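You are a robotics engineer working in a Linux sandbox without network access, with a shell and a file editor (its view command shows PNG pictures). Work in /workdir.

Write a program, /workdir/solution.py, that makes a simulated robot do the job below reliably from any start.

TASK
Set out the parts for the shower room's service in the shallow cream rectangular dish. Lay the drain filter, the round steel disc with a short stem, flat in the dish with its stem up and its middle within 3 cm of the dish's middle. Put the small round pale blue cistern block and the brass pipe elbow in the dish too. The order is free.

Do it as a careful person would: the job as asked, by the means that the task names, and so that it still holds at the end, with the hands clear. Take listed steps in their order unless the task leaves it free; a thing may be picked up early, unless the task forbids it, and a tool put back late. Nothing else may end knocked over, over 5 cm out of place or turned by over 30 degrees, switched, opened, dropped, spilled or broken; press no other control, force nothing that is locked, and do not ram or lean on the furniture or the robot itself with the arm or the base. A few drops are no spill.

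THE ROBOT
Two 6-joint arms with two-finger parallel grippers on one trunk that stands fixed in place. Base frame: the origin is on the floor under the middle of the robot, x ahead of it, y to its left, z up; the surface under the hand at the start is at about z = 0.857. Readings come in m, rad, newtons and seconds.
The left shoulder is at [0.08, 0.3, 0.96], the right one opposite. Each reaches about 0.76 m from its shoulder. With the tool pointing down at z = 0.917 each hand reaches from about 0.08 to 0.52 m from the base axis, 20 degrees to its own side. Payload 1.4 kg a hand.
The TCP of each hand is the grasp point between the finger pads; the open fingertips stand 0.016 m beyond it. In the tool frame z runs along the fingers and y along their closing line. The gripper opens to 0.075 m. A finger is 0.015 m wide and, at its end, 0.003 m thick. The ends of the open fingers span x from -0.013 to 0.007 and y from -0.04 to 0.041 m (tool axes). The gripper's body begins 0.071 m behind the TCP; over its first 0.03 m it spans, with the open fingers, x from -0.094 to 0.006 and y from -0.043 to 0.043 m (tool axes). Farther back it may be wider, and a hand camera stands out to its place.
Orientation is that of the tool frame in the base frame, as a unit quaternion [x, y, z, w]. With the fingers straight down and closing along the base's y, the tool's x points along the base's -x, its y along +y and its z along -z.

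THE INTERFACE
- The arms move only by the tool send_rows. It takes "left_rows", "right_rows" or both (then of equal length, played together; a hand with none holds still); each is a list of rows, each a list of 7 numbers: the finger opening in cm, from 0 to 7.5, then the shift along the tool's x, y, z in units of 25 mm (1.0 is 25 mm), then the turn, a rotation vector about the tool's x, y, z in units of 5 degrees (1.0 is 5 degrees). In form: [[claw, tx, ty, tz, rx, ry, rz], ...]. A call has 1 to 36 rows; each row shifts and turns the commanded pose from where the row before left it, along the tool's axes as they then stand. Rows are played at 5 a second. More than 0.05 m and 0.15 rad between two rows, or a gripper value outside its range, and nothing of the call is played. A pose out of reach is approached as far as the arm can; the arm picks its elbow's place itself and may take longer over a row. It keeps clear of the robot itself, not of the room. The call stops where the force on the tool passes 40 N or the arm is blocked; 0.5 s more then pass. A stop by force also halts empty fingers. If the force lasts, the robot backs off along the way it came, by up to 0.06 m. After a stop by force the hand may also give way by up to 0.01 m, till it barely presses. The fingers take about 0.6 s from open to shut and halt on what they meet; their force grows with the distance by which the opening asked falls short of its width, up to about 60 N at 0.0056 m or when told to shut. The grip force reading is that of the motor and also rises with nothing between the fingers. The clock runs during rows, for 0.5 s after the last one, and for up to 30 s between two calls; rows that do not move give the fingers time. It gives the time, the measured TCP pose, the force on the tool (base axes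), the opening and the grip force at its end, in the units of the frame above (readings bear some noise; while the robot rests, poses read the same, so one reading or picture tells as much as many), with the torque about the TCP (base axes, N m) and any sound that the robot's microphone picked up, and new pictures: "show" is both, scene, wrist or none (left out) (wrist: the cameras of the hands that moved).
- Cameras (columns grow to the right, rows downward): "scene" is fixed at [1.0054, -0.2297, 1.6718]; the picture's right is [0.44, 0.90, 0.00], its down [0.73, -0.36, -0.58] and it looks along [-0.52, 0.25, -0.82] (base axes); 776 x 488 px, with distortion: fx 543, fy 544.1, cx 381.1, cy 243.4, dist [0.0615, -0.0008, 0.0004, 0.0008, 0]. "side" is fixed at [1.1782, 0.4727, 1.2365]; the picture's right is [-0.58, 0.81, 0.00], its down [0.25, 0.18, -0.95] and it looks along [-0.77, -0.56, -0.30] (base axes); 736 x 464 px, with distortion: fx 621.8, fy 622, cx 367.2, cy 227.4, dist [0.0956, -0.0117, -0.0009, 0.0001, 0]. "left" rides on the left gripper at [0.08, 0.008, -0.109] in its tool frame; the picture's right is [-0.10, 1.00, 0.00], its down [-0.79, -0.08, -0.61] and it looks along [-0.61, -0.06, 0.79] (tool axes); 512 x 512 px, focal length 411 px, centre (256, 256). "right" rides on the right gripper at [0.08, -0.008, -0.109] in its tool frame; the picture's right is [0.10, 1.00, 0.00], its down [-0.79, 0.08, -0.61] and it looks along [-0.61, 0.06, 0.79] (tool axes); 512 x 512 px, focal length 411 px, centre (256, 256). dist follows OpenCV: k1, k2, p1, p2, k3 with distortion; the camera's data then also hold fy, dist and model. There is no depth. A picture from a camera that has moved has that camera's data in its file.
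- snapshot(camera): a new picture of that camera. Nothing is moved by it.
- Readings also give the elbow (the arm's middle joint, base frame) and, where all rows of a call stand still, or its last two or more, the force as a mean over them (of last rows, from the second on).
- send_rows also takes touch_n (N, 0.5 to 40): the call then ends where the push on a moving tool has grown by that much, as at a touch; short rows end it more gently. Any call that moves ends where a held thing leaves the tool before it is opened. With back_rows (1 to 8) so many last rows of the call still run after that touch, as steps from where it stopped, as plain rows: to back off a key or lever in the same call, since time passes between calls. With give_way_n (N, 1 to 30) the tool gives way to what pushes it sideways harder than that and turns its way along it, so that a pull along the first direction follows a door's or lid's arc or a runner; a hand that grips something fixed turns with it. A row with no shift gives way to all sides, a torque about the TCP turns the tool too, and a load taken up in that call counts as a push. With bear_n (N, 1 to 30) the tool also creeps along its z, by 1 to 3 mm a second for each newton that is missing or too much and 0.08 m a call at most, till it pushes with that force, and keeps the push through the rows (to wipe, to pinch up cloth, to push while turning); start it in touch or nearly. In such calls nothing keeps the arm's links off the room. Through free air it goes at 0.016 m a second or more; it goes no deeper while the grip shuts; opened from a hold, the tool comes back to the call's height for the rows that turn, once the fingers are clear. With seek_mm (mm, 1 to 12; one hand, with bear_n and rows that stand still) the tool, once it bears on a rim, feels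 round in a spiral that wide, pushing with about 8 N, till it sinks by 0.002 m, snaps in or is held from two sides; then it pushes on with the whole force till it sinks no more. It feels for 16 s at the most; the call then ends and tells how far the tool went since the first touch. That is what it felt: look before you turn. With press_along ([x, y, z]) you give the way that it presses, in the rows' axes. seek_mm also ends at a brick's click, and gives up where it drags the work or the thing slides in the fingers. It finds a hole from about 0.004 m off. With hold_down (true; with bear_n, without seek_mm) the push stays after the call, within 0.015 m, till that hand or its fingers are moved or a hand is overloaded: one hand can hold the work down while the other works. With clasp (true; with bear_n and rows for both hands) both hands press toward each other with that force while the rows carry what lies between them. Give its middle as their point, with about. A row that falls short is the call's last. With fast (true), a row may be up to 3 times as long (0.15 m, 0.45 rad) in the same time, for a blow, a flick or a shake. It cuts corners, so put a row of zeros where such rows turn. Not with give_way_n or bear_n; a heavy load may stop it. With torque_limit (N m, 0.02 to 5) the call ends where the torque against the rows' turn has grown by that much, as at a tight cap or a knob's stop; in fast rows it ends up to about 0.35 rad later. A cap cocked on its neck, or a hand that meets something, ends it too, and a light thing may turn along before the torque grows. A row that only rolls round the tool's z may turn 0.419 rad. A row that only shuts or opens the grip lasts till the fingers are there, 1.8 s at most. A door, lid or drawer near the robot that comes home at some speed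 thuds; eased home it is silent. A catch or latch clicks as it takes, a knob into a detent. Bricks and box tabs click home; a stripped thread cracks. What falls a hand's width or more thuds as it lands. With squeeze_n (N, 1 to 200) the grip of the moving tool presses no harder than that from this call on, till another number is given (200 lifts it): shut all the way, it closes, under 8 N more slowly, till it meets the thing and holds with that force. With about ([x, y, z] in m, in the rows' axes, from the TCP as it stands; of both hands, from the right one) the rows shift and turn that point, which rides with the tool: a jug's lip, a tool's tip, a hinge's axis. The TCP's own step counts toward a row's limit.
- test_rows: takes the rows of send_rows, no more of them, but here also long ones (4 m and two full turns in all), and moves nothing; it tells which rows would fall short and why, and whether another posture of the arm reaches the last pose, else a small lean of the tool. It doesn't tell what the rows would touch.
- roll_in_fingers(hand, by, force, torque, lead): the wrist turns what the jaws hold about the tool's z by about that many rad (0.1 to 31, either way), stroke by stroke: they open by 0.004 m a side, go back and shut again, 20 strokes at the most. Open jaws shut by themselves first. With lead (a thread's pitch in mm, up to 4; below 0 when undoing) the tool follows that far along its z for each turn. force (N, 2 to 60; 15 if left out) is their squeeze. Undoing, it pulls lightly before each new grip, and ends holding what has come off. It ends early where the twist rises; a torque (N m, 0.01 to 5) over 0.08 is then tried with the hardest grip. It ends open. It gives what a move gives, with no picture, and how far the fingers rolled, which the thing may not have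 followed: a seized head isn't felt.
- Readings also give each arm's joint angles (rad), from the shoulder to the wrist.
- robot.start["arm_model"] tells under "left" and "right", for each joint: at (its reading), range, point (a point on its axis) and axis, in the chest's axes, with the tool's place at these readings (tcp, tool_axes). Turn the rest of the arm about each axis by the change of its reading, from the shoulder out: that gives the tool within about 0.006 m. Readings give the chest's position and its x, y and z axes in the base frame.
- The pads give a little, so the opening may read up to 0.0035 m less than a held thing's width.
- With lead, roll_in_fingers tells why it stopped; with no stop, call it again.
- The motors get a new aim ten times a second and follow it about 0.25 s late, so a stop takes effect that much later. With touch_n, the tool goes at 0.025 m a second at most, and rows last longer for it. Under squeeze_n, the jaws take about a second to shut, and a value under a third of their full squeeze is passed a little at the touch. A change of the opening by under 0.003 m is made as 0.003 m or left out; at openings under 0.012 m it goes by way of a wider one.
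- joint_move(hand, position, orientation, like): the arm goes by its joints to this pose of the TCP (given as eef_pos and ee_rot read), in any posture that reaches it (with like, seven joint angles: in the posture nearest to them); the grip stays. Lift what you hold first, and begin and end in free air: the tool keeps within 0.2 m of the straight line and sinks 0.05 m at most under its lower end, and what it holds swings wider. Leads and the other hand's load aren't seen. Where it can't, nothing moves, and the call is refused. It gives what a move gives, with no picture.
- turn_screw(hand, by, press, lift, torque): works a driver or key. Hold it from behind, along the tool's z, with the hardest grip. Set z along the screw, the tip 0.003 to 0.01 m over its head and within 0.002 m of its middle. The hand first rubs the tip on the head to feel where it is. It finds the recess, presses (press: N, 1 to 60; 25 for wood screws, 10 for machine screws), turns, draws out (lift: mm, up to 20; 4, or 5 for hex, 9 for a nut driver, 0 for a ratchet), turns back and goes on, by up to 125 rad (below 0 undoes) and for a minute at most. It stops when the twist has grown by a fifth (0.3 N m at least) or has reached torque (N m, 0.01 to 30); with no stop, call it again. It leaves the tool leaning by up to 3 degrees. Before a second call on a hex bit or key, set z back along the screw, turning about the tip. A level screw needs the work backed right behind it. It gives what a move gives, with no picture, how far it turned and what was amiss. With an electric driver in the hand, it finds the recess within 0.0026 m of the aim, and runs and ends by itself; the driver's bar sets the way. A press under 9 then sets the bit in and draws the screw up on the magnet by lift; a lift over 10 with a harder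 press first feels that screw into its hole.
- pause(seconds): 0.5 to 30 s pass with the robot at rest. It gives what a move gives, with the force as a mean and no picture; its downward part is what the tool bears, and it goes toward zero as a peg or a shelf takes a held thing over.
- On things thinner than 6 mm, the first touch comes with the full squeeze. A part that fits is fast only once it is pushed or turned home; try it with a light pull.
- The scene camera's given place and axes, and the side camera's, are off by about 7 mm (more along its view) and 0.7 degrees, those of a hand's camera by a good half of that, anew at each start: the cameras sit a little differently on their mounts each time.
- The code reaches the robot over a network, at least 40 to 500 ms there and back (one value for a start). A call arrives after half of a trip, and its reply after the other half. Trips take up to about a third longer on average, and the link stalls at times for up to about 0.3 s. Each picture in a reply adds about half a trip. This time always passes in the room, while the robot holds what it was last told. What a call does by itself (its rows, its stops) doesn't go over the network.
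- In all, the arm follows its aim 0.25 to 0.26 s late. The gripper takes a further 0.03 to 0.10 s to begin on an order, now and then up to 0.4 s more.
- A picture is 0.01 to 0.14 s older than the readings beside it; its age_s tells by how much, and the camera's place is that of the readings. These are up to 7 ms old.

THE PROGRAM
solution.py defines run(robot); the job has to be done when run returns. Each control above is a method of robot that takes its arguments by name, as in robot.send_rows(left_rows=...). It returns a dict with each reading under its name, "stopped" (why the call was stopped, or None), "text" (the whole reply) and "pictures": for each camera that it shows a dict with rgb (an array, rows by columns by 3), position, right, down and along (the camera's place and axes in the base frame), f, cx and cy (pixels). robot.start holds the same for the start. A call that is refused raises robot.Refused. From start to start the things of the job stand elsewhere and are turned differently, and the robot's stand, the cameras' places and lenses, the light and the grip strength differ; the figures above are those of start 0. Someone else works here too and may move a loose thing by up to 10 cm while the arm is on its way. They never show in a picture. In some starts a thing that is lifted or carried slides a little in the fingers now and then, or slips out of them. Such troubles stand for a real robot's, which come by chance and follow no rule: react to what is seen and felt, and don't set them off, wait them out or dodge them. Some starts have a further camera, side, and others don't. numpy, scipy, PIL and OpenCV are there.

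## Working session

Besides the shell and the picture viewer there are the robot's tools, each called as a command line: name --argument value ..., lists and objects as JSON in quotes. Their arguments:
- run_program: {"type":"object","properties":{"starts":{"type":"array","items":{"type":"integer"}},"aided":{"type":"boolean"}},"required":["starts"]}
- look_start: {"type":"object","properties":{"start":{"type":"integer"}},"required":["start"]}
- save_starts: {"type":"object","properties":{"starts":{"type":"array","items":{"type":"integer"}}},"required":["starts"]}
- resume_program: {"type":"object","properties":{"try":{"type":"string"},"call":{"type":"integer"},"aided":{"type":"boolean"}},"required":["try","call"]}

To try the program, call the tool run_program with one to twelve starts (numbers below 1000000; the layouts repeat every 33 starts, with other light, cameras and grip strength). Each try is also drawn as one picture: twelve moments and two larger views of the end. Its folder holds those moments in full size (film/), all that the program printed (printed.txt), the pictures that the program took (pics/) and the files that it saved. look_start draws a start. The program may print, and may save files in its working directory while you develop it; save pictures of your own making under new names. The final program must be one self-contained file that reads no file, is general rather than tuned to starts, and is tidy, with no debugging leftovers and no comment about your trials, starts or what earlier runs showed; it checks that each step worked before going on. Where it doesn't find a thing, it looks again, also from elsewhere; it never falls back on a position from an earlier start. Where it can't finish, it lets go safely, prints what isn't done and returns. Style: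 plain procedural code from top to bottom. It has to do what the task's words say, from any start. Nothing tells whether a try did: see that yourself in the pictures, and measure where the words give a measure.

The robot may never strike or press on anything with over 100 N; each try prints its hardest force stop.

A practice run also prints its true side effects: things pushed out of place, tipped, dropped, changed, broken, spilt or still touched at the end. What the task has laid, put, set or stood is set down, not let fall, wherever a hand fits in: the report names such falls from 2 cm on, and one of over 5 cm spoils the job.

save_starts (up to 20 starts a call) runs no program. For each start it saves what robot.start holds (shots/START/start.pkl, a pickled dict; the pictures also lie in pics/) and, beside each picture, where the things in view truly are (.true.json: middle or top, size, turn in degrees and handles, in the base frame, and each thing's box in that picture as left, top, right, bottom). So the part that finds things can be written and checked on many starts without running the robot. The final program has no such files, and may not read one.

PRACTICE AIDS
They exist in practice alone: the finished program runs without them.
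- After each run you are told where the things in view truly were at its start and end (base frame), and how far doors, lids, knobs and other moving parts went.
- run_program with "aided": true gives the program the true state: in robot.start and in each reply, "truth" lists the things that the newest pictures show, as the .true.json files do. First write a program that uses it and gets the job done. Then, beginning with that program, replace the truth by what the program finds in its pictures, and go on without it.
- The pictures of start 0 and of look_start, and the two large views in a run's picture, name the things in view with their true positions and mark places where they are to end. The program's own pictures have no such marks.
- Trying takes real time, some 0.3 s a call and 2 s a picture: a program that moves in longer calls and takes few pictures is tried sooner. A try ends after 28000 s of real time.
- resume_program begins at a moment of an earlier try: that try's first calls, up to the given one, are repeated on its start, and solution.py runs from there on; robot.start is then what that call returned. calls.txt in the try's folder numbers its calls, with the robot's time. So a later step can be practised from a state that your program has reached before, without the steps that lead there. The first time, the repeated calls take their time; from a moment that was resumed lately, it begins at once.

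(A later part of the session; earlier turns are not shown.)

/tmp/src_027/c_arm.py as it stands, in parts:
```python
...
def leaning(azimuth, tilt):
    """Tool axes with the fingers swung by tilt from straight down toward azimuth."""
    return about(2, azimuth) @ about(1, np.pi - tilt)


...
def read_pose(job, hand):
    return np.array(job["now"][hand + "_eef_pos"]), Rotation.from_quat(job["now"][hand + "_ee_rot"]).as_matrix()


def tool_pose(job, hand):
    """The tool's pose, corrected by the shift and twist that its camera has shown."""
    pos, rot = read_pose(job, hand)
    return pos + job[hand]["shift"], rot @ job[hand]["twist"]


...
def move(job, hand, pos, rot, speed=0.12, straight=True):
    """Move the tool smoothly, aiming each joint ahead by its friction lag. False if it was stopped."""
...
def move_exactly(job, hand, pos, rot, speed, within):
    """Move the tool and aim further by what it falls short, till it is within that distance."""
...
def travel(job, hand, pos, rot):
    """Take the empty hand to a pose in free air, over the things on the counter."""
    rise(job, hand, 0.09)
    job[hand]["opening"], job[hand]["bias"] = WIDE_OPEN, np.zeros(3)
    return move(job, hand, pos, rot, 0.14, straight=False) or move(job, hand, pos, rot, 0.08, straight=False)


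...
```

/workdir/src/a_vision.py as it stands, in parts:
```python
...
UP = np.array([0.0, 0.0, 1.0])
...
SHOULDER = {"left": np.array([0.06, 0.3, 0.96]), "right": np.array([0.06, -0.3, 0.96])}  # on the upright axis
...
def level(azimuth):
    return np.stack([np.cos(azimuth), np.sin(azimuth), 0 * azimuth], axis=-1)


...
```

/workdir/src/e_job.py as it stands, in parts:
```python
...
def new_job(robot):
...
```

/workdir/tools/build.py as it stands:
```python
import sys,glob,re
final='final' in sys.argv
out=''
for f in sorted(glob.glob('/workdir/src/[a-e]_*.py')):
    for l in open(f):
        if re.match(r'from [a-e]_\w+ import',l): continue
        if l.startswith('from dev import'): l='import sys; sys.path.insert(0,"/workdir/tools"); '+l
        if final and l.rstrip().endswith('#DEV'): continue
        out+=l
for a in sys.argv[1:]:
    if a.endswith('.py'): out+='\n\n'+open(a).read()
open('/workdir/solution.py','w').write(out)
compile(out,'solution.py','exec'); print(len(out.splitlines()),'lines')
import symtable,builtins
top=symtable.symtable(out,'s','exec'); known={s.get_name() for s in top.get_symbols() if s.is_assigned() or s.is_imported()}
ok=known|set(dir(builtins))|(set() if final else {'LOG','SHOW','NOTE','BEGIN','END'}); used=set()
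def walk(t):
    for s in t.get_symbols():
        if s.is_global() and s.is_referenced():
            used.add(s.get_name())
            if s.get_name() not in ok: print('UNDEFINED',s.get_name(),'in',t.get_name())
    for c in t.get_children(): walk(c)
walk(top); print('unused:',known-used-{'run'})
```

View /workdir/view/a.png

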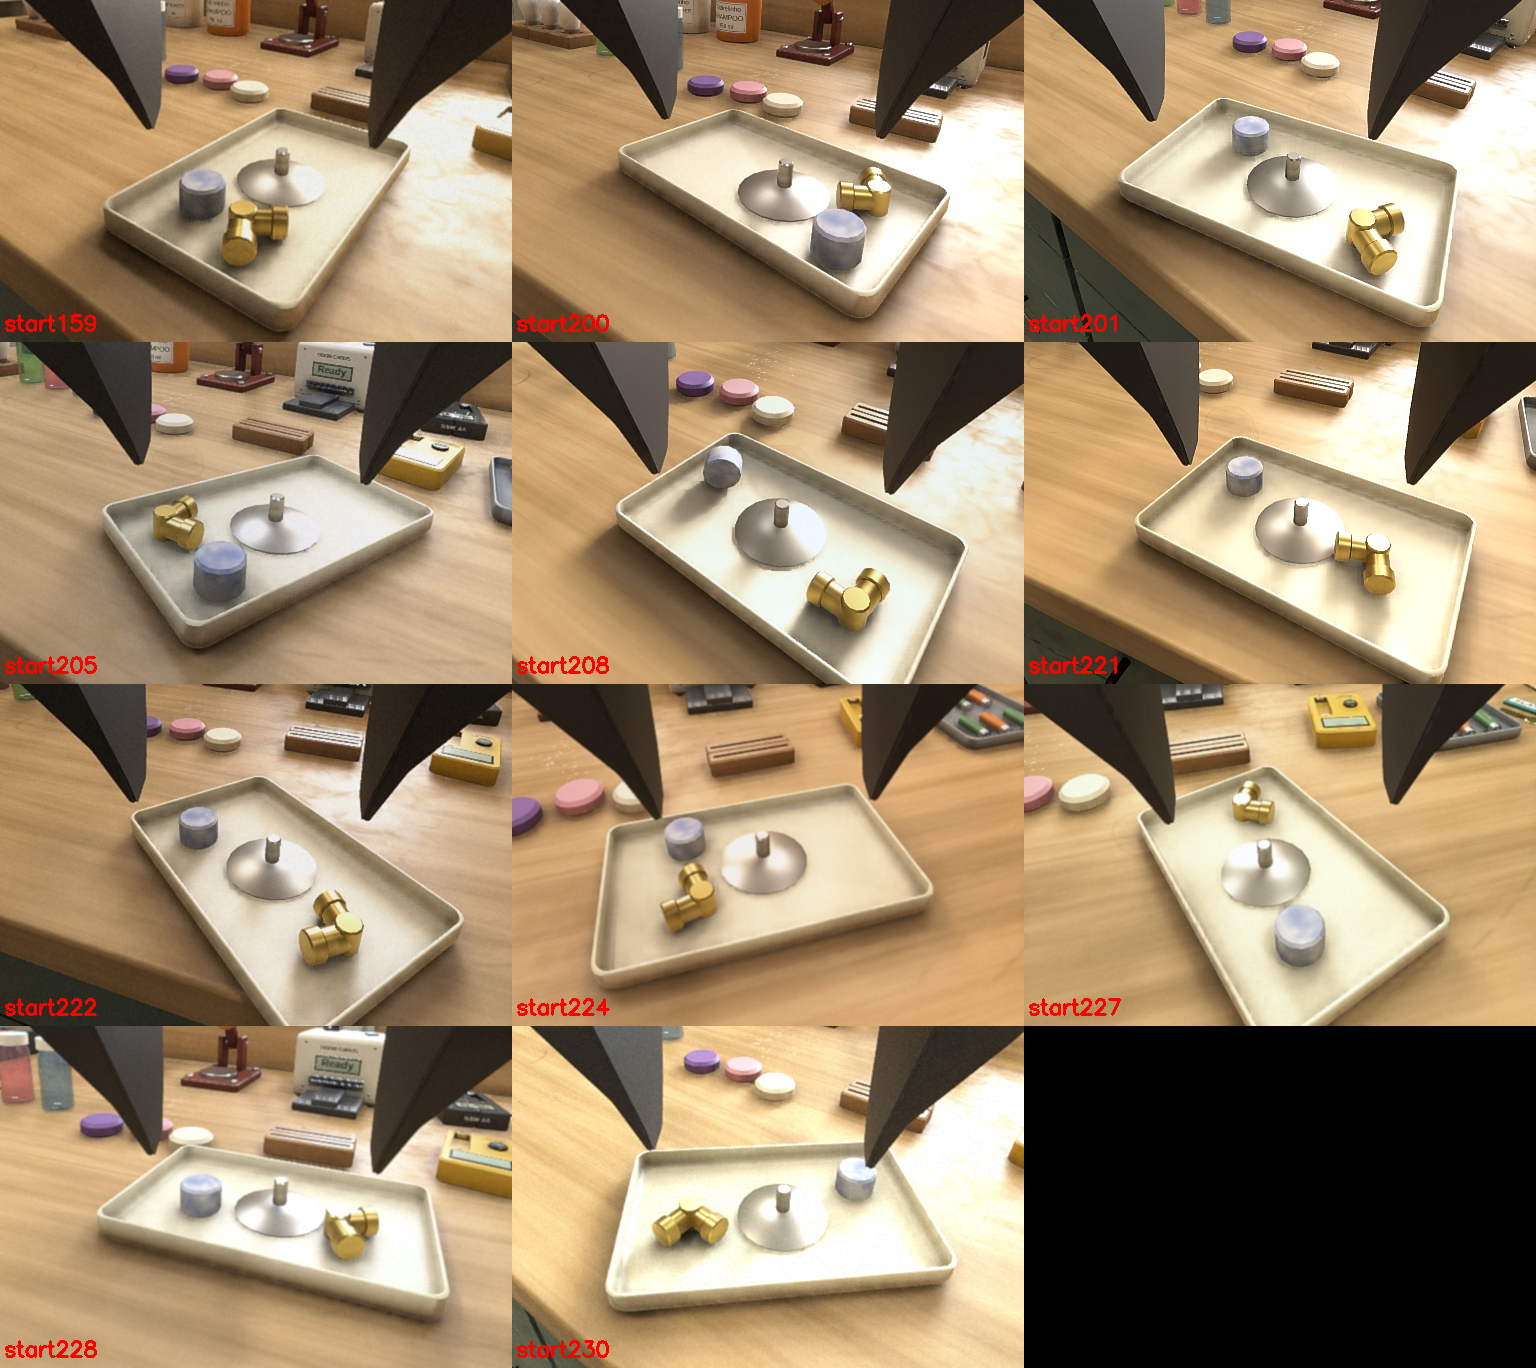

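View /workdir/runs/031_start200/film.png

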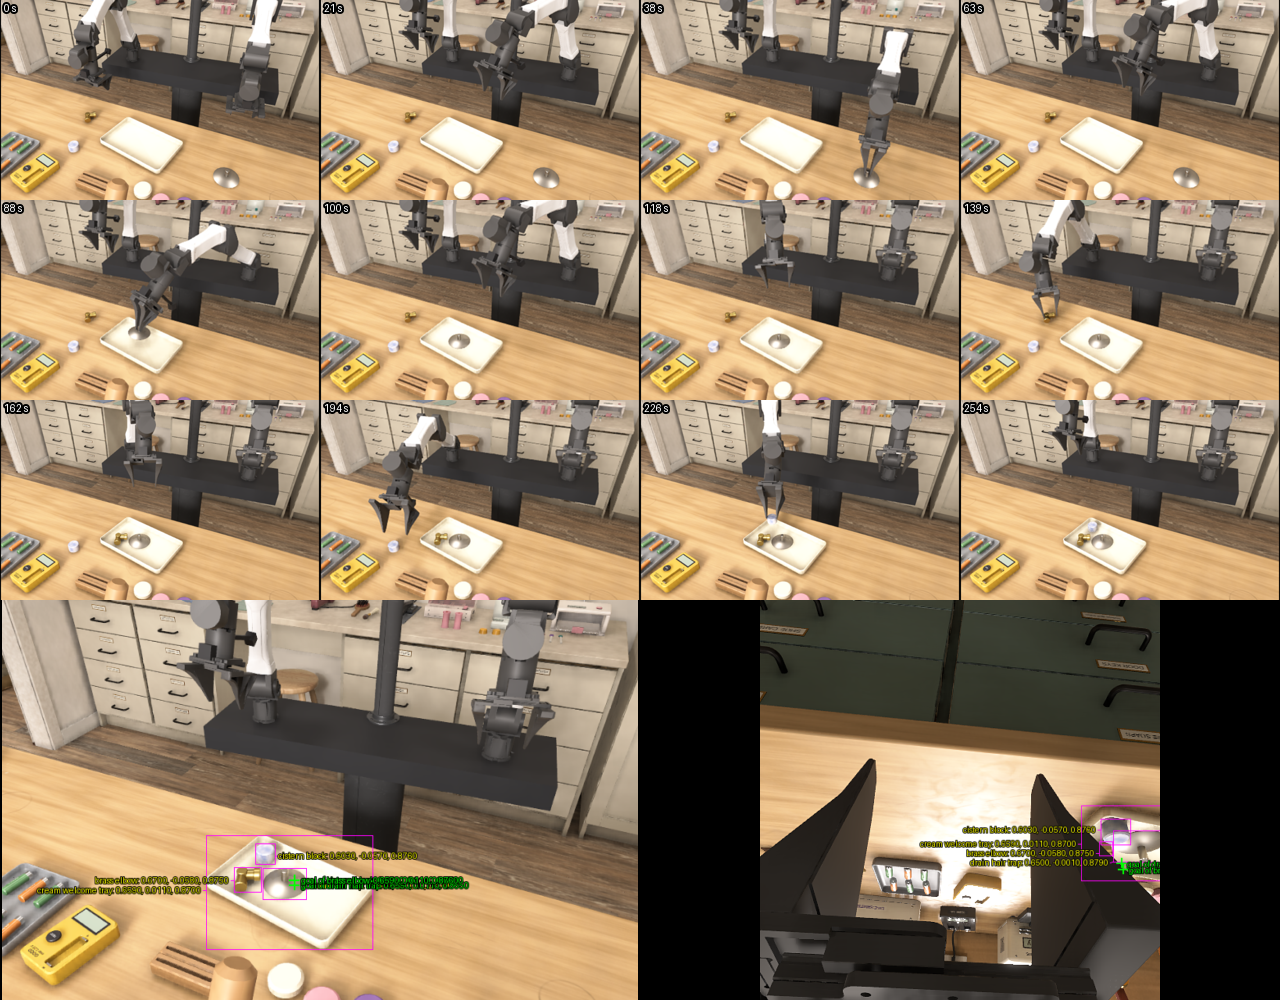

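```bash
cd /workdir && sed -n 10,45p runs/031_start200/calls.txt | tr '\n' ';'; python3 - <<'E'
import cv2,numpy as np,json
r='/workdir/runs/031_start200/'
a=[cv2.resize(cv2.imread(r+f'pics/{k}_scene.png')[220:480,220:620],None,fx=1.9,fy=1.9,interpolation=cv2.INTER_CUBIC) for k in('010','031','046','056')]
cv2.imwrite('/workdir/view/a.png',np.vstack([np.hstack(a[:2]),np.hstack(a[2:])]))
E
```

```text
10 26.4 s snapshot;11 29.1 s send_rows;12 29.5 s snapshot;13 31.9 s send_rows;14 33.6 s send_rows;15 35.2 s send_rows;16 38.1 s send_rows;17 41.0 s send_rows;18 42.8 s send_rows;19 44.4 s send_rows;20 48.3 s send_rows;21 48.7 s snapshot;22 61.5 s send_rows;23 61.9 s snapshot;24 62.7 s snapshot;25 68.1 s send_rows;26 68.6 s snapshot;27 71.5 s send_rows;28 71.9 s snapshot;29 74.4 s send_rows;30 76.2 s send_rows;31 77.7 s send_rows;32 80.9 s send_rows;33 82.8 s send_rows;34 88.0 s send_rows;35 88.5 s snapshot;36 91.1 s send_rows;37 92.4 s send_rows;38 93.6 s send_rows;39 95.3 s send_rows;40 97.2 s send_rows;41 99.5 s send_rows;42 100.0 s snapshot;43 100.8 s snapshot;44 106.8 s send_rows;45 107.2 s snapshot;
```

View /workdir/view/a.png

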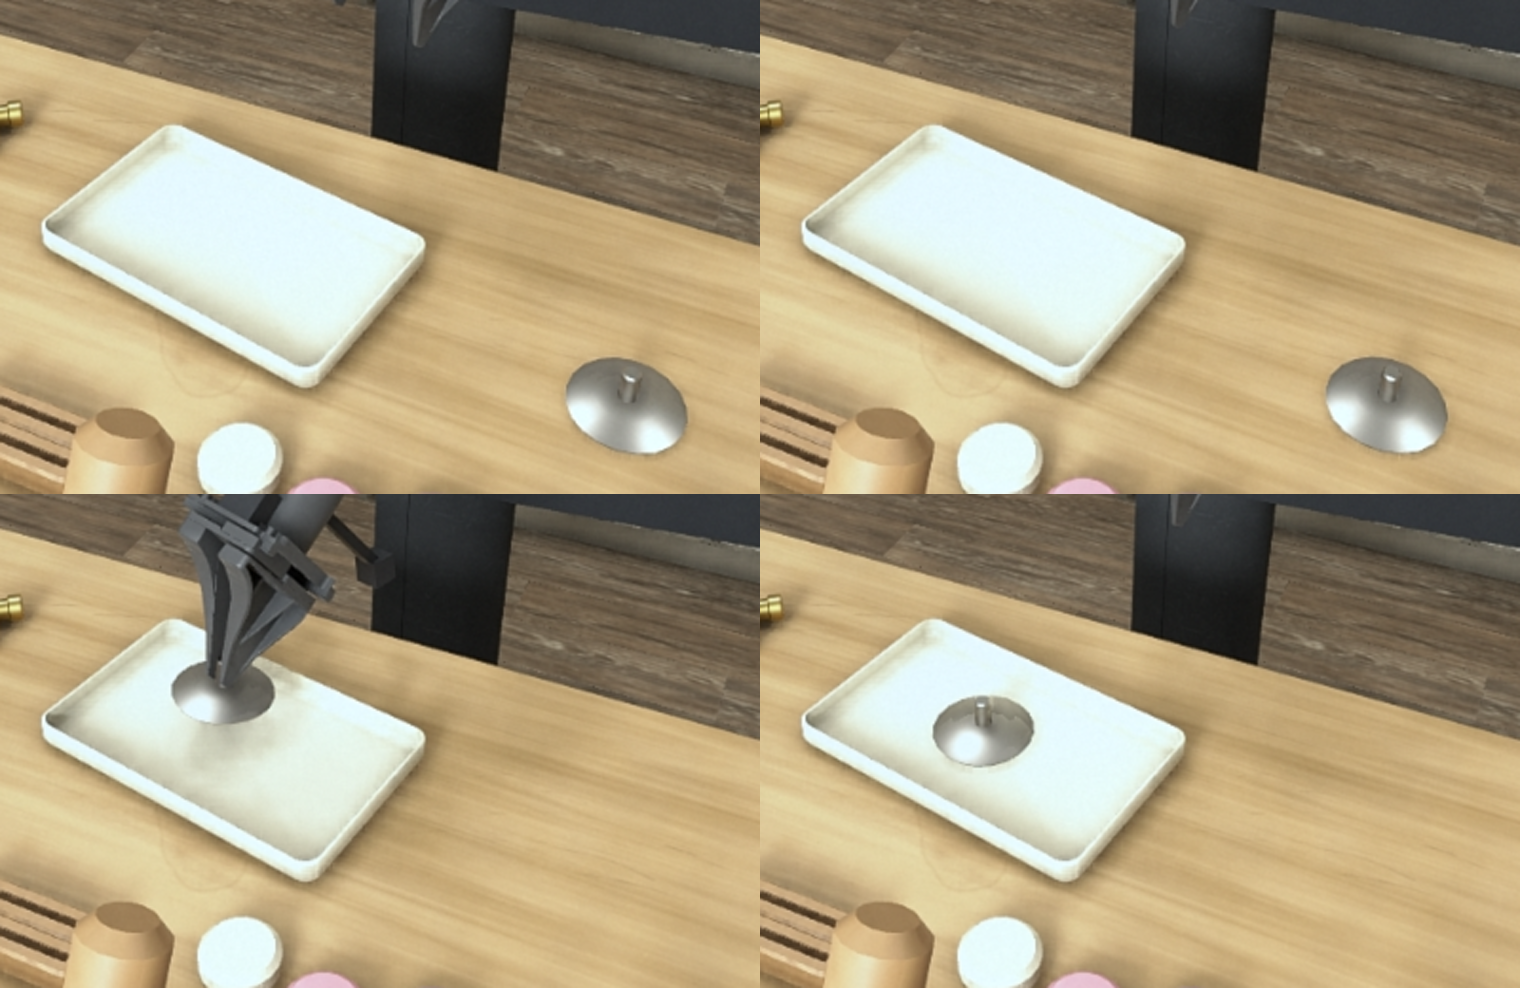

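```bash
cd /workdir && sed -n 72,110p runs/031_start200/calls.txt | tr '\n' ';'; python3 - <<'E'
import cv2,numpy as np,json
r='/workdir/runs/031_start200/'
a=[cv2.resize(cv2.imread(r+f'pics/{k}_scene.png')[190:450,120:520],None,fx=1.9,fy=1.9,interpolation=cv2.INTER_CUBIC) for k in('063','095','120','130')]
cv2.imwrite('/workdir/view/a.png',np.vstack([np.hstack(a[:2]),np.hstack(a[2:])]))
E
```

```text
72 172.6 s snapshot;73 180.2 s send_rows;74 180.7 s snapshot;75 181.5 s snapshot;76 190.2 s send_rows;77 190.7 s snapshot;78 194.1 s send_rows;79 194.6 s snapshot;80 196.7 s send_rows;81 198.3 s send_rows;82 199.8 s send_rows;83 201.2 s send_rows;84 202.6 s send_rows;85 204.1 s send_rows;86 205.7 s send_rows;87 207.0 s send_rows;88 208.4 s send_rows;89 211.5 s send_rows;90 213.5 s send_rows;91 215.1 s send_rows;92 216.6 s send_rows;93 218.2 s send_rows;94 222.8 s send_rows;95 224.2 s send_rows;96 225.5 s send_rows;97 226.0 s snapshot;98 228.6 s send_rows;99 229.9 s send_rows;100 231.3 s send_rows;101 232.4 s send_rows;102 234.1 s send_rows;103 235.9 s send_rows;104 238.0 s send_rows;105 238.5 s snapshot;106 239.3 s snapshot;107 253.3 s send_rows;
```

View /workdir/view/a.png

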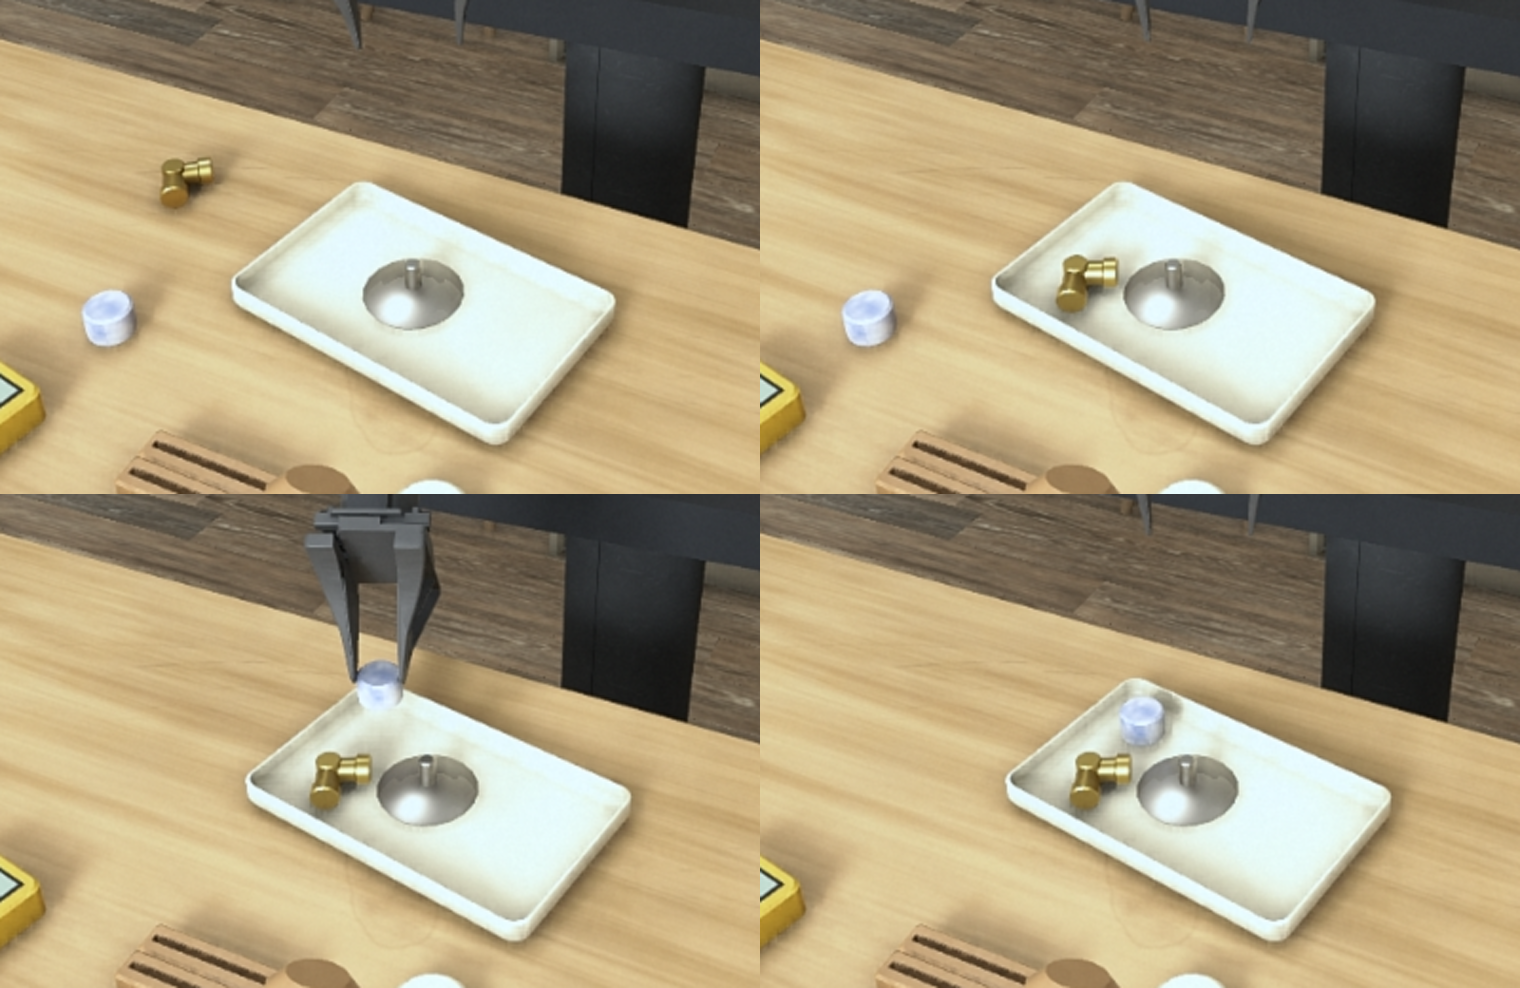

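```bash
cd /workdir && cat > solution.py <<'E'
def run(robot):
    r = robot.snapshot(camera="scene")
    s = robot.start
    print(s["clock"], s["right_eef_pos"], s["right_ee_rot"], s["right_opening"], s["right_contact_force"], s["right_joint angles"])
    t = r["truth"]
    for x in (t["things"] if isinstance(t, dict) else t):
        if x["name"] in ("cistern block", "cream welcome tray") and "centre" in x:
            print(x["name"], x["centre"], x["foot_top_z"], x["tilt"])
E
```

```text
(no output)
```

resume_program --try "031_start200" --call 89 --aided true

```text
start 200: the program ran to its end; ended at 212 s after 1 calls; force stops 0; side effects: loo block is still touched; picture: runs/032_start200/film.png
truly, at the start (base frame, m): drain hair trap middle [0.701, 0.282, 0.875], turned 70.0 degrees; cream welcome tray top [0.66, -0.001, 0.865], turned 75.0 degrees; cistern block middle [0.751, -0.198, 0.872], turned -14.0 degrees; cream welcome tray middle [0.66, -0.001, 0.87], turned 75.0 degrees; brass elbow middle [0.597, -0.23, 0.871], turned -147.0 degrees; rechargeable cell middle [0.806, -0.343, 0.871], turned -96.0 degrees; rechargeable cell middle [0.803, -0.375, 0.871], turned -97.0 degrees; rechargeable cell middle [0.8, -0.412, 0.871], turned -98.0 degrees; sewing things drawer middle [0.64, -0.604, 0.685], slid to 0.0 (shut 0.0, open 0.304); spare soaps drawer middle [0.687, -0.024, 0.685], slid to 0.0 (shut 0.0, open 0.304)
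truly, at the end (base frame, m): drain hair trap middle [0.651, -0.011, 0.879], turned 49.0 degrees; cream welcome tray top [0.66, -0.001, 0.865], turned 75.0 degrees; cistern block middle [0.749, -0.199, 0.874], turned -14.0 degrees; cream welcome tray middle [0.66, -0.001, 0.87], turned 75.0 degrees; brass elbow middle [0.671, -0.068, 0.875], turned -159.0 degrees; cell tester middle [0.873, -0.24, 0.873], turned -106.0 degrees; cell test key middle [0.883, -0.259, 0.889], slid to -0.0 (shut 0.0, open 0.003); rechargeable cell middle [0.806, -0.343, 0.871], turned -96.0 degrees; card stand middle [0.857, -0.058, 0.871], turned 85.0 degrees; rechargeable cell middle [0.803, -0.375, 0.871], turned -97.0 degrees; rechargeable cell middle [0.884, -0.345, 0.871], turned -91.0 degrees; cell tray middle [0.842, -0.378, 0.869], turned -95.0 degrees; rechargeable cell middle [0.8, -0.412, 0.871], turned -98.0 degrees; rechargeable cell middle [0.881, -0.382, 0.871], turned -92.0 degrees; rechargeable cell middle [0.878, -0.416, 0.871], turned -98.0 degrees; spare soaps drawer middle [0.687, -0.024, 0.685], slid to 0.0 (shut 0.0, open 0.304)
truly, parts that move: sewing things drawer slides from 0 (shut) to 304 (open) mm: 0 at the start, 0 to 0 on the way, 0 at the end; spare soaps drawer slides from 0 (shut) to 304 (open) mm: 0 at the start, 0 to 0 on the way, 0 at the end; spare cells drawer slides from 0 (shut) to 304 (open) mm: 0 at the start, 0 to 0 on the way, 0 at the end; cell test key slides from 0 (shut) to 3 (open) mm: -0 at the start, -0 to -0 on the way, -0 at the end; door keys drawer slides from 0 (shut) to 304 (open) mm: 0 at the start, 0 to 0 on the way, 0 at the end
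211.5 [0.7505, -0.2021, 0.896] [-0.116, 0.876, 0.025, 0.467] 0.0329 [-3.6, -0.3, -0.3] [0.14, 1.283, 0.0, 0.398, 0.489, 1.534, -0.103]
cistern block [0.749, -0.199, 0.874] [0.861, 0.886] 1
cream welcome tray [0.66, -0.001, 0.87] [0.86, 0.88] 0
```

resume_program --try "031_start200" --call 93 --aided true

```text
start 200: the program ran to its end; ended at 219 s after 1 calls; force stops 0; side effects: loo block is still touched; picture: runs/033_start200/film.png
truly, at the start (base frame, m): drain hair trap middle [0.701, 0.282, 0.875], turned 70.0 degrees; cream welcome tray top [0.66, -0.001, 0.865], turned 75.0 degrees; cistern block middle [0.751, -0.198, 0.872], turned -14.0 degrees; cream welcome tray middle [0.66, -0.001, 0.87], turned 75.0 degrees; brass elbow middle [0.597, -0.23, 0.871], turned -147.0 degrees; rechargeable cell middle [0.806, -0.343, 0.871], turned -96.0 degrees; rechargeable cell middle [0.803, -0.375, 0.871], turned -97.0 degrees; rechargeable cell middle [0.8, -0.412, 0.871], turned -98.0 degrees; sewing things drawer middle [0.64, -0.604, 0.685], slid to 0.0 (shut 0.0, open 0.304); spare soaps drawer middle [0.687, -0.024, 0.685], slid to 0.0 (shut 0.0, open 0.304)
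truly, at the end (base frame, m): drain hair trap middle [0.651, -0.011, 0.879], turned 49.0 degrees; cream welcome tray top [0.66, -0.001, 0.865], turned 75.0 degrees; cistern block middle [0.737, -0.2, 0.903], turned -14.0 degrees; cream welcome tray middle [0.66, -0.001, 0.87], turned 75.0 degrees; brass elbow middle [0.671, -0.068, 0.875], turned -159.0 degrees; cell tester middle [0.873, -0.24, 0.873], turned -106.0 degrees; cell test key middle [0.883, -0.259, 0.889], slid to -0.0 (shut 0.0, open 0.003); rechargeable cell middle [0.806, -0.343, 0.871], turned -96.0 degrees; rechargeable cell middle [0.803, -0.375, 0.871], turned -97.0 degrees; card stand middle [0.857, -0.058, 0.871], turned 85.0 degrees; rechargeable cell middle [0.884, -0.345, 0.871], turned -91.0 degrees; cell tray middle [0.842, -0.378, 0.869], turned -95.0 degrees; rechargeable cell middle [0.8, -0.412, 0.871], turned -98.0 degrees; rechargeable cell middle [0.881, -0.382, 0.871], turned -92.0 degrees; rechargeable cell middle [0.878, -0.416, 0.871], turned -98.0 degrees; plain soap round middle [0.829, 0.075, 0.869], turned 85.0 degrees
truly, parts that move: sewing things drawer slides from 0 (shut) to 304 (open) mm: 0 at the start, 0 to 0 on the way, 0 at the end; spare soaps drawer slides from 0 (shut) to 304 (open) mm: 0 at the start, 0 to 0 on the way, 0 at the end; cell test key slides from 0 (shut) to 3 (open) mm: -0 at the start, -0 to -0 on the way, -0 at the end
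218.2 [0.7384, -0.2028, 0.9262] [-0.116, 0.882, 0.025, 0.456] 0.0329 [2.4, -0.3, -1.8] [0.14, 1.237, 0.0, 0.351, 0.604, 1.534, -0.105]
cistern block [0.737, -0.2, 0.903] [0.89, 0.916] 2
cream welcome tray [0.66, -0.001, 0.87] [0.86, 0.88] 0
```

```bash
cd /workdir && cp tools/final_030.txt solution.py && ls runs | tail -4
```

```text
031_start228
031_start230
032_start200
033_start200
```

```bash
cd /workdir && cat > tools/exp_dip.py <<'E'
def run(robot):
    job = {"robot": robot, "now": robot.start}
    hand = "right"
    pos, rot = read_pose(job, hand)
    job[hand] = {"aim": (pos, rot), "opening": 0.0, "bias": np.zeros(3), "shift": np.zeros(3), "twist": np.eye(3)}
    print(pos, Rotation.from_matrix(rot).as_quat(), robot.start["text"][:900])
E
python3 tools/build.py final tools/exp_dip.py; cat > /tmp/lift.py <<'E'
import glob,re,numpy as np
rows=[]
for f in sorted(glob.glob('/workdir/runs/02[29]_start*/log.txt')):
    L=open(f).read().split('\n')
    for i,l in enumerate(L):
        if ' closed ' in l and ' move ' in L[i+1]:
            j=i+1
            while ' move ' in L[j+1]: j+=1
            if ' release ' not in L[j+1]: continue
            k=j+2
            while ' release ' in L[k]: k+=1
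            if ' move ' not in L[k]: continue
            g=lambda s:[np.array(x.split(),float) for x in re.findall(r'\[([^\]]*)\]',s)]
            a,b=g(L[j]),g(L[k]); sh=[.06,.3 if 'left' in L[j] else -.3]
            rows.append((np.linalg.norm(a[0][:2]-sh).round(3),L[j+1].split()[3],j-i,a[1][2],np.linalg.norm(b[0][:2]-sh).round(3),round((b[0][2]-a[0][2])*1000),b[1][2]))
for r in sorted(rows)[::2]: print(*r)
E
python3 /tmp/lift.py
```

```text
1356 lines
unused: set()
0.329 elbow 1 -1.8 0.359 3 -1.7
0.338 filter 1 -1.0 0.435 8 -2.7
0.403 elbow 1 -2.0 0.45 6 -2.5
0.429 elbow 1 -3.0 0.622 9 -1.1
0.473 block 2 1.1 0.366 -3 -1.2
0.476 elbow 2 -1.6 0.575 4 -0.2
0.485 filter 1 -3.8 0.549 7 -0.7
0.491 elbow 2 -1.4 0.525 4 -1.2
0.493 filter 3 -3.3 0.612 6 1.9
0.506 filter 2 0.1 0.663 12 -2.0
0.513 elbow 2 0.2 0.606 4 0.8
0.515 filter 2 2.7 0.569 4 -1.2
0.527 elbow 4 -3.7 0.533 4 2.8
0.535 filter 3 -3.8 0.507 7 -0.3
0.542 filter 2 -4.8 0.604 5 0.7
0.564 block 3 0.6 0.428 7 0.1
0.569 filter 3 -1.5 0.571 6 2.5
0.571 elbow 3 -0.8 0.591 8 0.4
0.574 filter 1 -3.5 0.603 2 -1.0
0.58 elbow 2 -0.4 0.632 2 -1.5
0.588 filter 3 0.2 0.576 3 2.5
0.589 filter 2 3.4 0.584 9 -0.2
0.607 filter 1 -2.2 0.63 3 -0.5
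0.615 filter 2 3.3 0.606 8 -1.9
0.637 block 1 -1.7 0.646 4 0.7
0.646 block 1 1.5 0.664 5 -1.1
0.655 block 1 0.2 0.599 6 0.0
0.658 filter 1 -1.8 0.65 7 -1.4
0.669 block 1 -3.1 0.506 3 -4.1
0.673 block 2 3.3 0.66 2 -2.8
0.675 elbow 3 2.3 0.557 6 -1.8
0.682 block 2 -1.7 0.674 7 0.1
0.688 block 4 -5.6 0.621 1 -2.7
0.688 block 4 7.6 0.648 7 0.7
0.692 block 4 8.4 0.671 8 1.6
0.704 block 4 3.9 0.685 3 0.8
```

resume_program --try "031_start200" --call 94 --aided true

```text
start 200: the program ran to its end; ended at 223 s after 0 calls; force stops 0; side effects: loo block is still touched; picture: runs/034_start200/film.png
truly, at the start (base frame, m): drain hair trap middle [0.701, 0.282, 0.875], turned 70.0 degrees; cream welcome tray top [0.66, -0.001, 0.865], turned 75.0 degrees; cistern block middle [0.751, -0.198, 0.872], turned -14.0 degrees; cream welcome tray middle [0.66, -0.001, 0.87], turned 75.0 degrees; brass elbow middle [0.597, -0.23, 0.871], turned -147.0 degrees; rechargeable cell middle [0.806, -0.343, 0.871], turned -96.0 degrees; rechargeable cell middle [0.803, -0.375, 0.871], turned -97.0 degrees; rechargeable cell middle [0.8, -0.412, 0.871], turned -98.0 degrees; sewing things drawer middle [0.64, -0.604, 0.685], slid to 0.0 (shut 0.0, open 0.304); spare soaps drawer middle [0.687, -0.024, 0.685], slid to 0.0 (shut 0.0, open 0.304)
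truly, at the end (base frame, m): drain hair trap middle [0.65, 0.0, 0.879], turned 49.0 degrees; cream welcome tray top [0.659, 0.011, 0.865], turned 75.0 degrees; cistern block middle [0.609, -0.055, 0.912], turned -7.0 degrees; cream welcome tray middle [0.659, 0.011, 0.87], turned 75.0 degrees; brass elbow middle [0.67, -0.058, 0.875], turned -159.0 degrees; card stand middle [0.857, -0.058, 0.871], turned 85.0 degrees; spare soaps drawer middle [0.687, -0.024, 0.685], slid to 0.0 (shut 0.0, open 0.304); plain soap round middle [0.829, 0.075, 0.869], turned 85.0 degrees; plain soap round middle [0.849, 0.133, 0.869], turned 85.0 degrees; cell tester middle [0.873, -0.24, 0.873], turned -106.0 degrees; cell test key middle [0.883, -0.259, 0.889], slid to -0.0 (shut 0.0, open 0.003); plain soap round middle [0.838, 0.194, 0.869], turned 85.0 degrees; rechargeable cell middle [0.806, -0.343, 0.871], turned -96.0 degrees; rechargeable cell middle [0.803, -0.375, 0.871], turned -97.0 degrees; cell tray middle [0.842, -0.378, 0.869], turned -95.0 degrees; rechargeable cell middle [0.884, -0.345, 0.871], turned -91.0 degrees
truly, parts that move: sewing things drawer slides from 0 (shut) to 304 (open) mm: 0 at the start, 0 to 0 on the way, 0 at the end; spare soaps drawer slides from 0 (shut) to 304 (open) mm: 0 at the start, 0 to 0 on the way, 0 at the end; cell test key slides from 0 (shut) to 3 (open) mm: -0 at the start, -0 to -0 on the way, -0 at the end
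[ 0.6111 -0.0571  0.9339] [-0.16891944  0.8735834   0.04897664  0.4537836 ] clock: 222.8
left_eef_pos: [0.3294, 0.2984, 1.0317]
left_ee_rot: [0.01, 0.989, 0.016, 0.146]
left_contact_force: [2.8, -1.3, 1.8]
left_ft_torque: [0.02, -0.05, 0.01]
left_opening: 0.075
left_grip_force: 0.1
left_joint angles: [0.028, -0.094, 0.0, 1.7, 1.243, 1.606, 0.002]
left_elbow: [0.0549, 0.3, 1.223]
right_eef_pos: [0.6111, -0.0571, 0.9339]
right_ee_rot: [-0.169, 0.874, 0.049, 0.454]
right_contact_force: [6.2, 1.6, -1.2]
right_ft_torque: [-0.03, 0.03, 0.05]
right_opening: 0.0329
right_grip_force: 29.8
right_joint angles: [0.449, 0.689, 0.0, 1.335, 0.175, 1.693, 0.005]
right_elbow: [0.2291, -0.2179, 1.1639]
right joints allow a turn about the tool's z of: [2.094, -2.094]
chest position: [-0.0002, 0.0001, 0.9602]
chest axes: [[1.0, 0.0, 0.0], [0.0, 1.0, 0.0], [0.0, 0.0, 1.0]]
```

```bash
cd /workdir && cp tools/final_030.txt solution.py
```

```text
(no output)
```

```bash
cd /workdir && cat > tools/exp_dip.py <<'E'
_send = send


def run(robot):
    global send
    job = new_job(robot)
    hand = "right"

    def chunks(job, hand, poses, **o):
        out = []
        for k in range(0, len(poses), 2):
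            _send(job, hand, poses[k:k + 2])
            out.append(round((tool_pose(job, hand)[0][2] - z) * 1000))
        print(out)
        return True

    for far, tilt in ((0.697, 56), (0.68, 54), (0.65, 52), (0.55, 40), (0.45, 40)):
        for near in (0.6, 0.5):
            az = 0.14
            rot = leaning(az, np.radians(tilt))
            p = np.r_[(SHOULDER[hand] + far * level(az))[:2], 0.925]
            travel(job, hand, p + 0.03 * UP - 0.02 * level(az), rot)
            move_exactly(job, hand, p + 0.01 * UP, rot, 0.04, 0.005)
            move_exactly(job, hand, p, rot, 0.04, 0.003)
            s, a = tool_pose(job, hand)
            z = s[2] + 0.035
            move_exactly(job, hand, s + 0.035 * UP, a, 0.05, 0.005)
            print(far, near, "lift", ((tool_pose(job, hand)[0] - s) * 1000).round(), "bias", (job[hand]["bias"] * 1000).round(), end=" ")
            send = chunks
            move(job, hand, np.r_[(SHOULDER[hand] + near * level(0.42))[:2], z], leaning(0.3, np.radians(tilt)), 0.08)
            send = _send
E
python3 tools/build.py final tools/exp_dip.py
```

```text
1381 lines
unused: set()
```

run_program --starts '[200]' --aided true

```text
start 200: the program ran to its end; ended at 221 s after 139 calls; force stops 0; side effects: none; picture: runs/035_start200/film.png
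truly, at the start (base frame, m): drain hair trap middle [0.701, 0.282, 0.875], turned 70.0 degrees; cream welcome tray top [0.66, -0.001, 0.865], turned 75.0 degrees; cistern block middle [0.751, -0.198, 0.872], turned -14.0 degrees; cream welcome tray middle [0.66, -0.001, 0.87], turned 75.0 degrees; brass elbow middle [0.597, -0.23, 0.871], turned -147.0 degrees; rechargeable cell middle [0.806, -0.343, 0.871], turned -96.0 degrees; rechargeable cell middle [0.803, -0.375, 0.871], turned -97.0 degrees; rechargeable cell middle [0.8, -0.412, 0.871], turned -98.0 degrees; sewing things drawer middle [0.64, -0.604, 0.685], slid to 0.0 (shut 0.0, open 0.304); spare soaps drawer middle [0.687, -0.024, 0.685], slid to 0.0 (shut 0.0, open 0.304)
truly, at the end (base frame, m): drain hair trap middle [0.701, 0.282, 0.875], turned 70.0 degrees; cream welcome tray top [0.66, -0.001, 0.865], turned 75.0 degrees; cistern block middle [0.779, -0.106, 0.872], turned -18.0 degrees; cream welcome tray middle [0.66, -0.001, 0.87], turned 75.0 degrees; brass elbow middle [0.597, -0.23, 0.871], turned -147.0 degrees; spare soaps drawer middle [0.687, -0.024, 0.685], slid to 0.0 (shut 0.0, open 0.304); card stand middle [0.857, -0.058, 0.871], turned 85.0 degrees; plain soap round middle [0.829, 0.075, 0.869], turned 85.0 degrees; rechargeable cell middle [0.806, -0.343, 0.871], turned -96.0 degrees; cell tester middle [0.873, -0.24, 0.873], turned -106.0 degrees; cell test key middle [0.883, -0.259, 0.889], slid to -0.0 (shut 0.0, open 0.003); rechargeable cell middle [0.803, -0.375, 0.871], turned -97.0 degrees; plain soap round middle [0.849, 0.133, 0.869], turned 85.0 degrees; rechargeable cell middle [0.8, -0.412, 0.871], turned -98.0 degrees; plain soap round middle [0.838, 0.194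, 0.869], turned 85.0 degrees; cell tray middle [0.842, -0.378, 0.869], turned -95.0 degrees
truly, parts that move: sewing things drawer slides from 0 (shut) to 304 (open) mm: 0 at the start, 0 to 0 on the way, 0 at the end; spare soaps drawer slides from 0 (shut) to 304 (open) mm: 0 at the start, 0 to 0 on the way, 0 at the end; cell test key slides from 0 (shut) to 3 (open) mm: -0 at the start, -0 to -0 on the way, -0 at the end
0.697 0.6 lift [-13.   1.  38.] bias [8. 4. 2.] [0, -8, 1, 0, -1, -1, -1]
0.697 0.5 lift [-13.  -2.  37.] bias [8. 3. 3.] [3, -12, 1, -1, 0, 1, 1, 0, 0]
0.68 0.6 lift [-9. -1. 33.] bias [8. 1. 2.] [2, -12, -2, -4, -4, -3, -4]
0.68 0.5 lift [-6. -1. 30.] bias [8. 1. 1.] [-9, -18, -5, -5, -5, -3, -2, -2]
0.65 0.6 lift [-0. -0. 32.] bias [ 1. -0.  0.] [-13, -5, -6, -6, -5, -3, -4]
0.65 0.5 lift [ 1.  0. 37.] bias [ 1. -0.  1.] [-6, -2, 0, -1, 1, 0, 1, 1]
0.55 0.6 lift [-1.  1. 32.] bias [ 1. -1.  1.] [-1, -3, -1, -1, 0, 1]
0.55 0.5 lift [ 1.  1. 33.] bias [ 1. -1.  1.] [-4, -3, -2, -1, 0, 0]
0.45 0.6 lift [-1.  0. 34.] bias [ 1. -0.  1.] [-1, -2, -1, 0, 0, 1, 1, 1]
0.45 0.5 lift [-2.  2. 33.] bias [ 1. -1.  1.] [-1, -1, -1, -1, 0]
```

```bash
cd /workdir && cp tools/final_030.txt solution.py
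```

```text
(no output)
```

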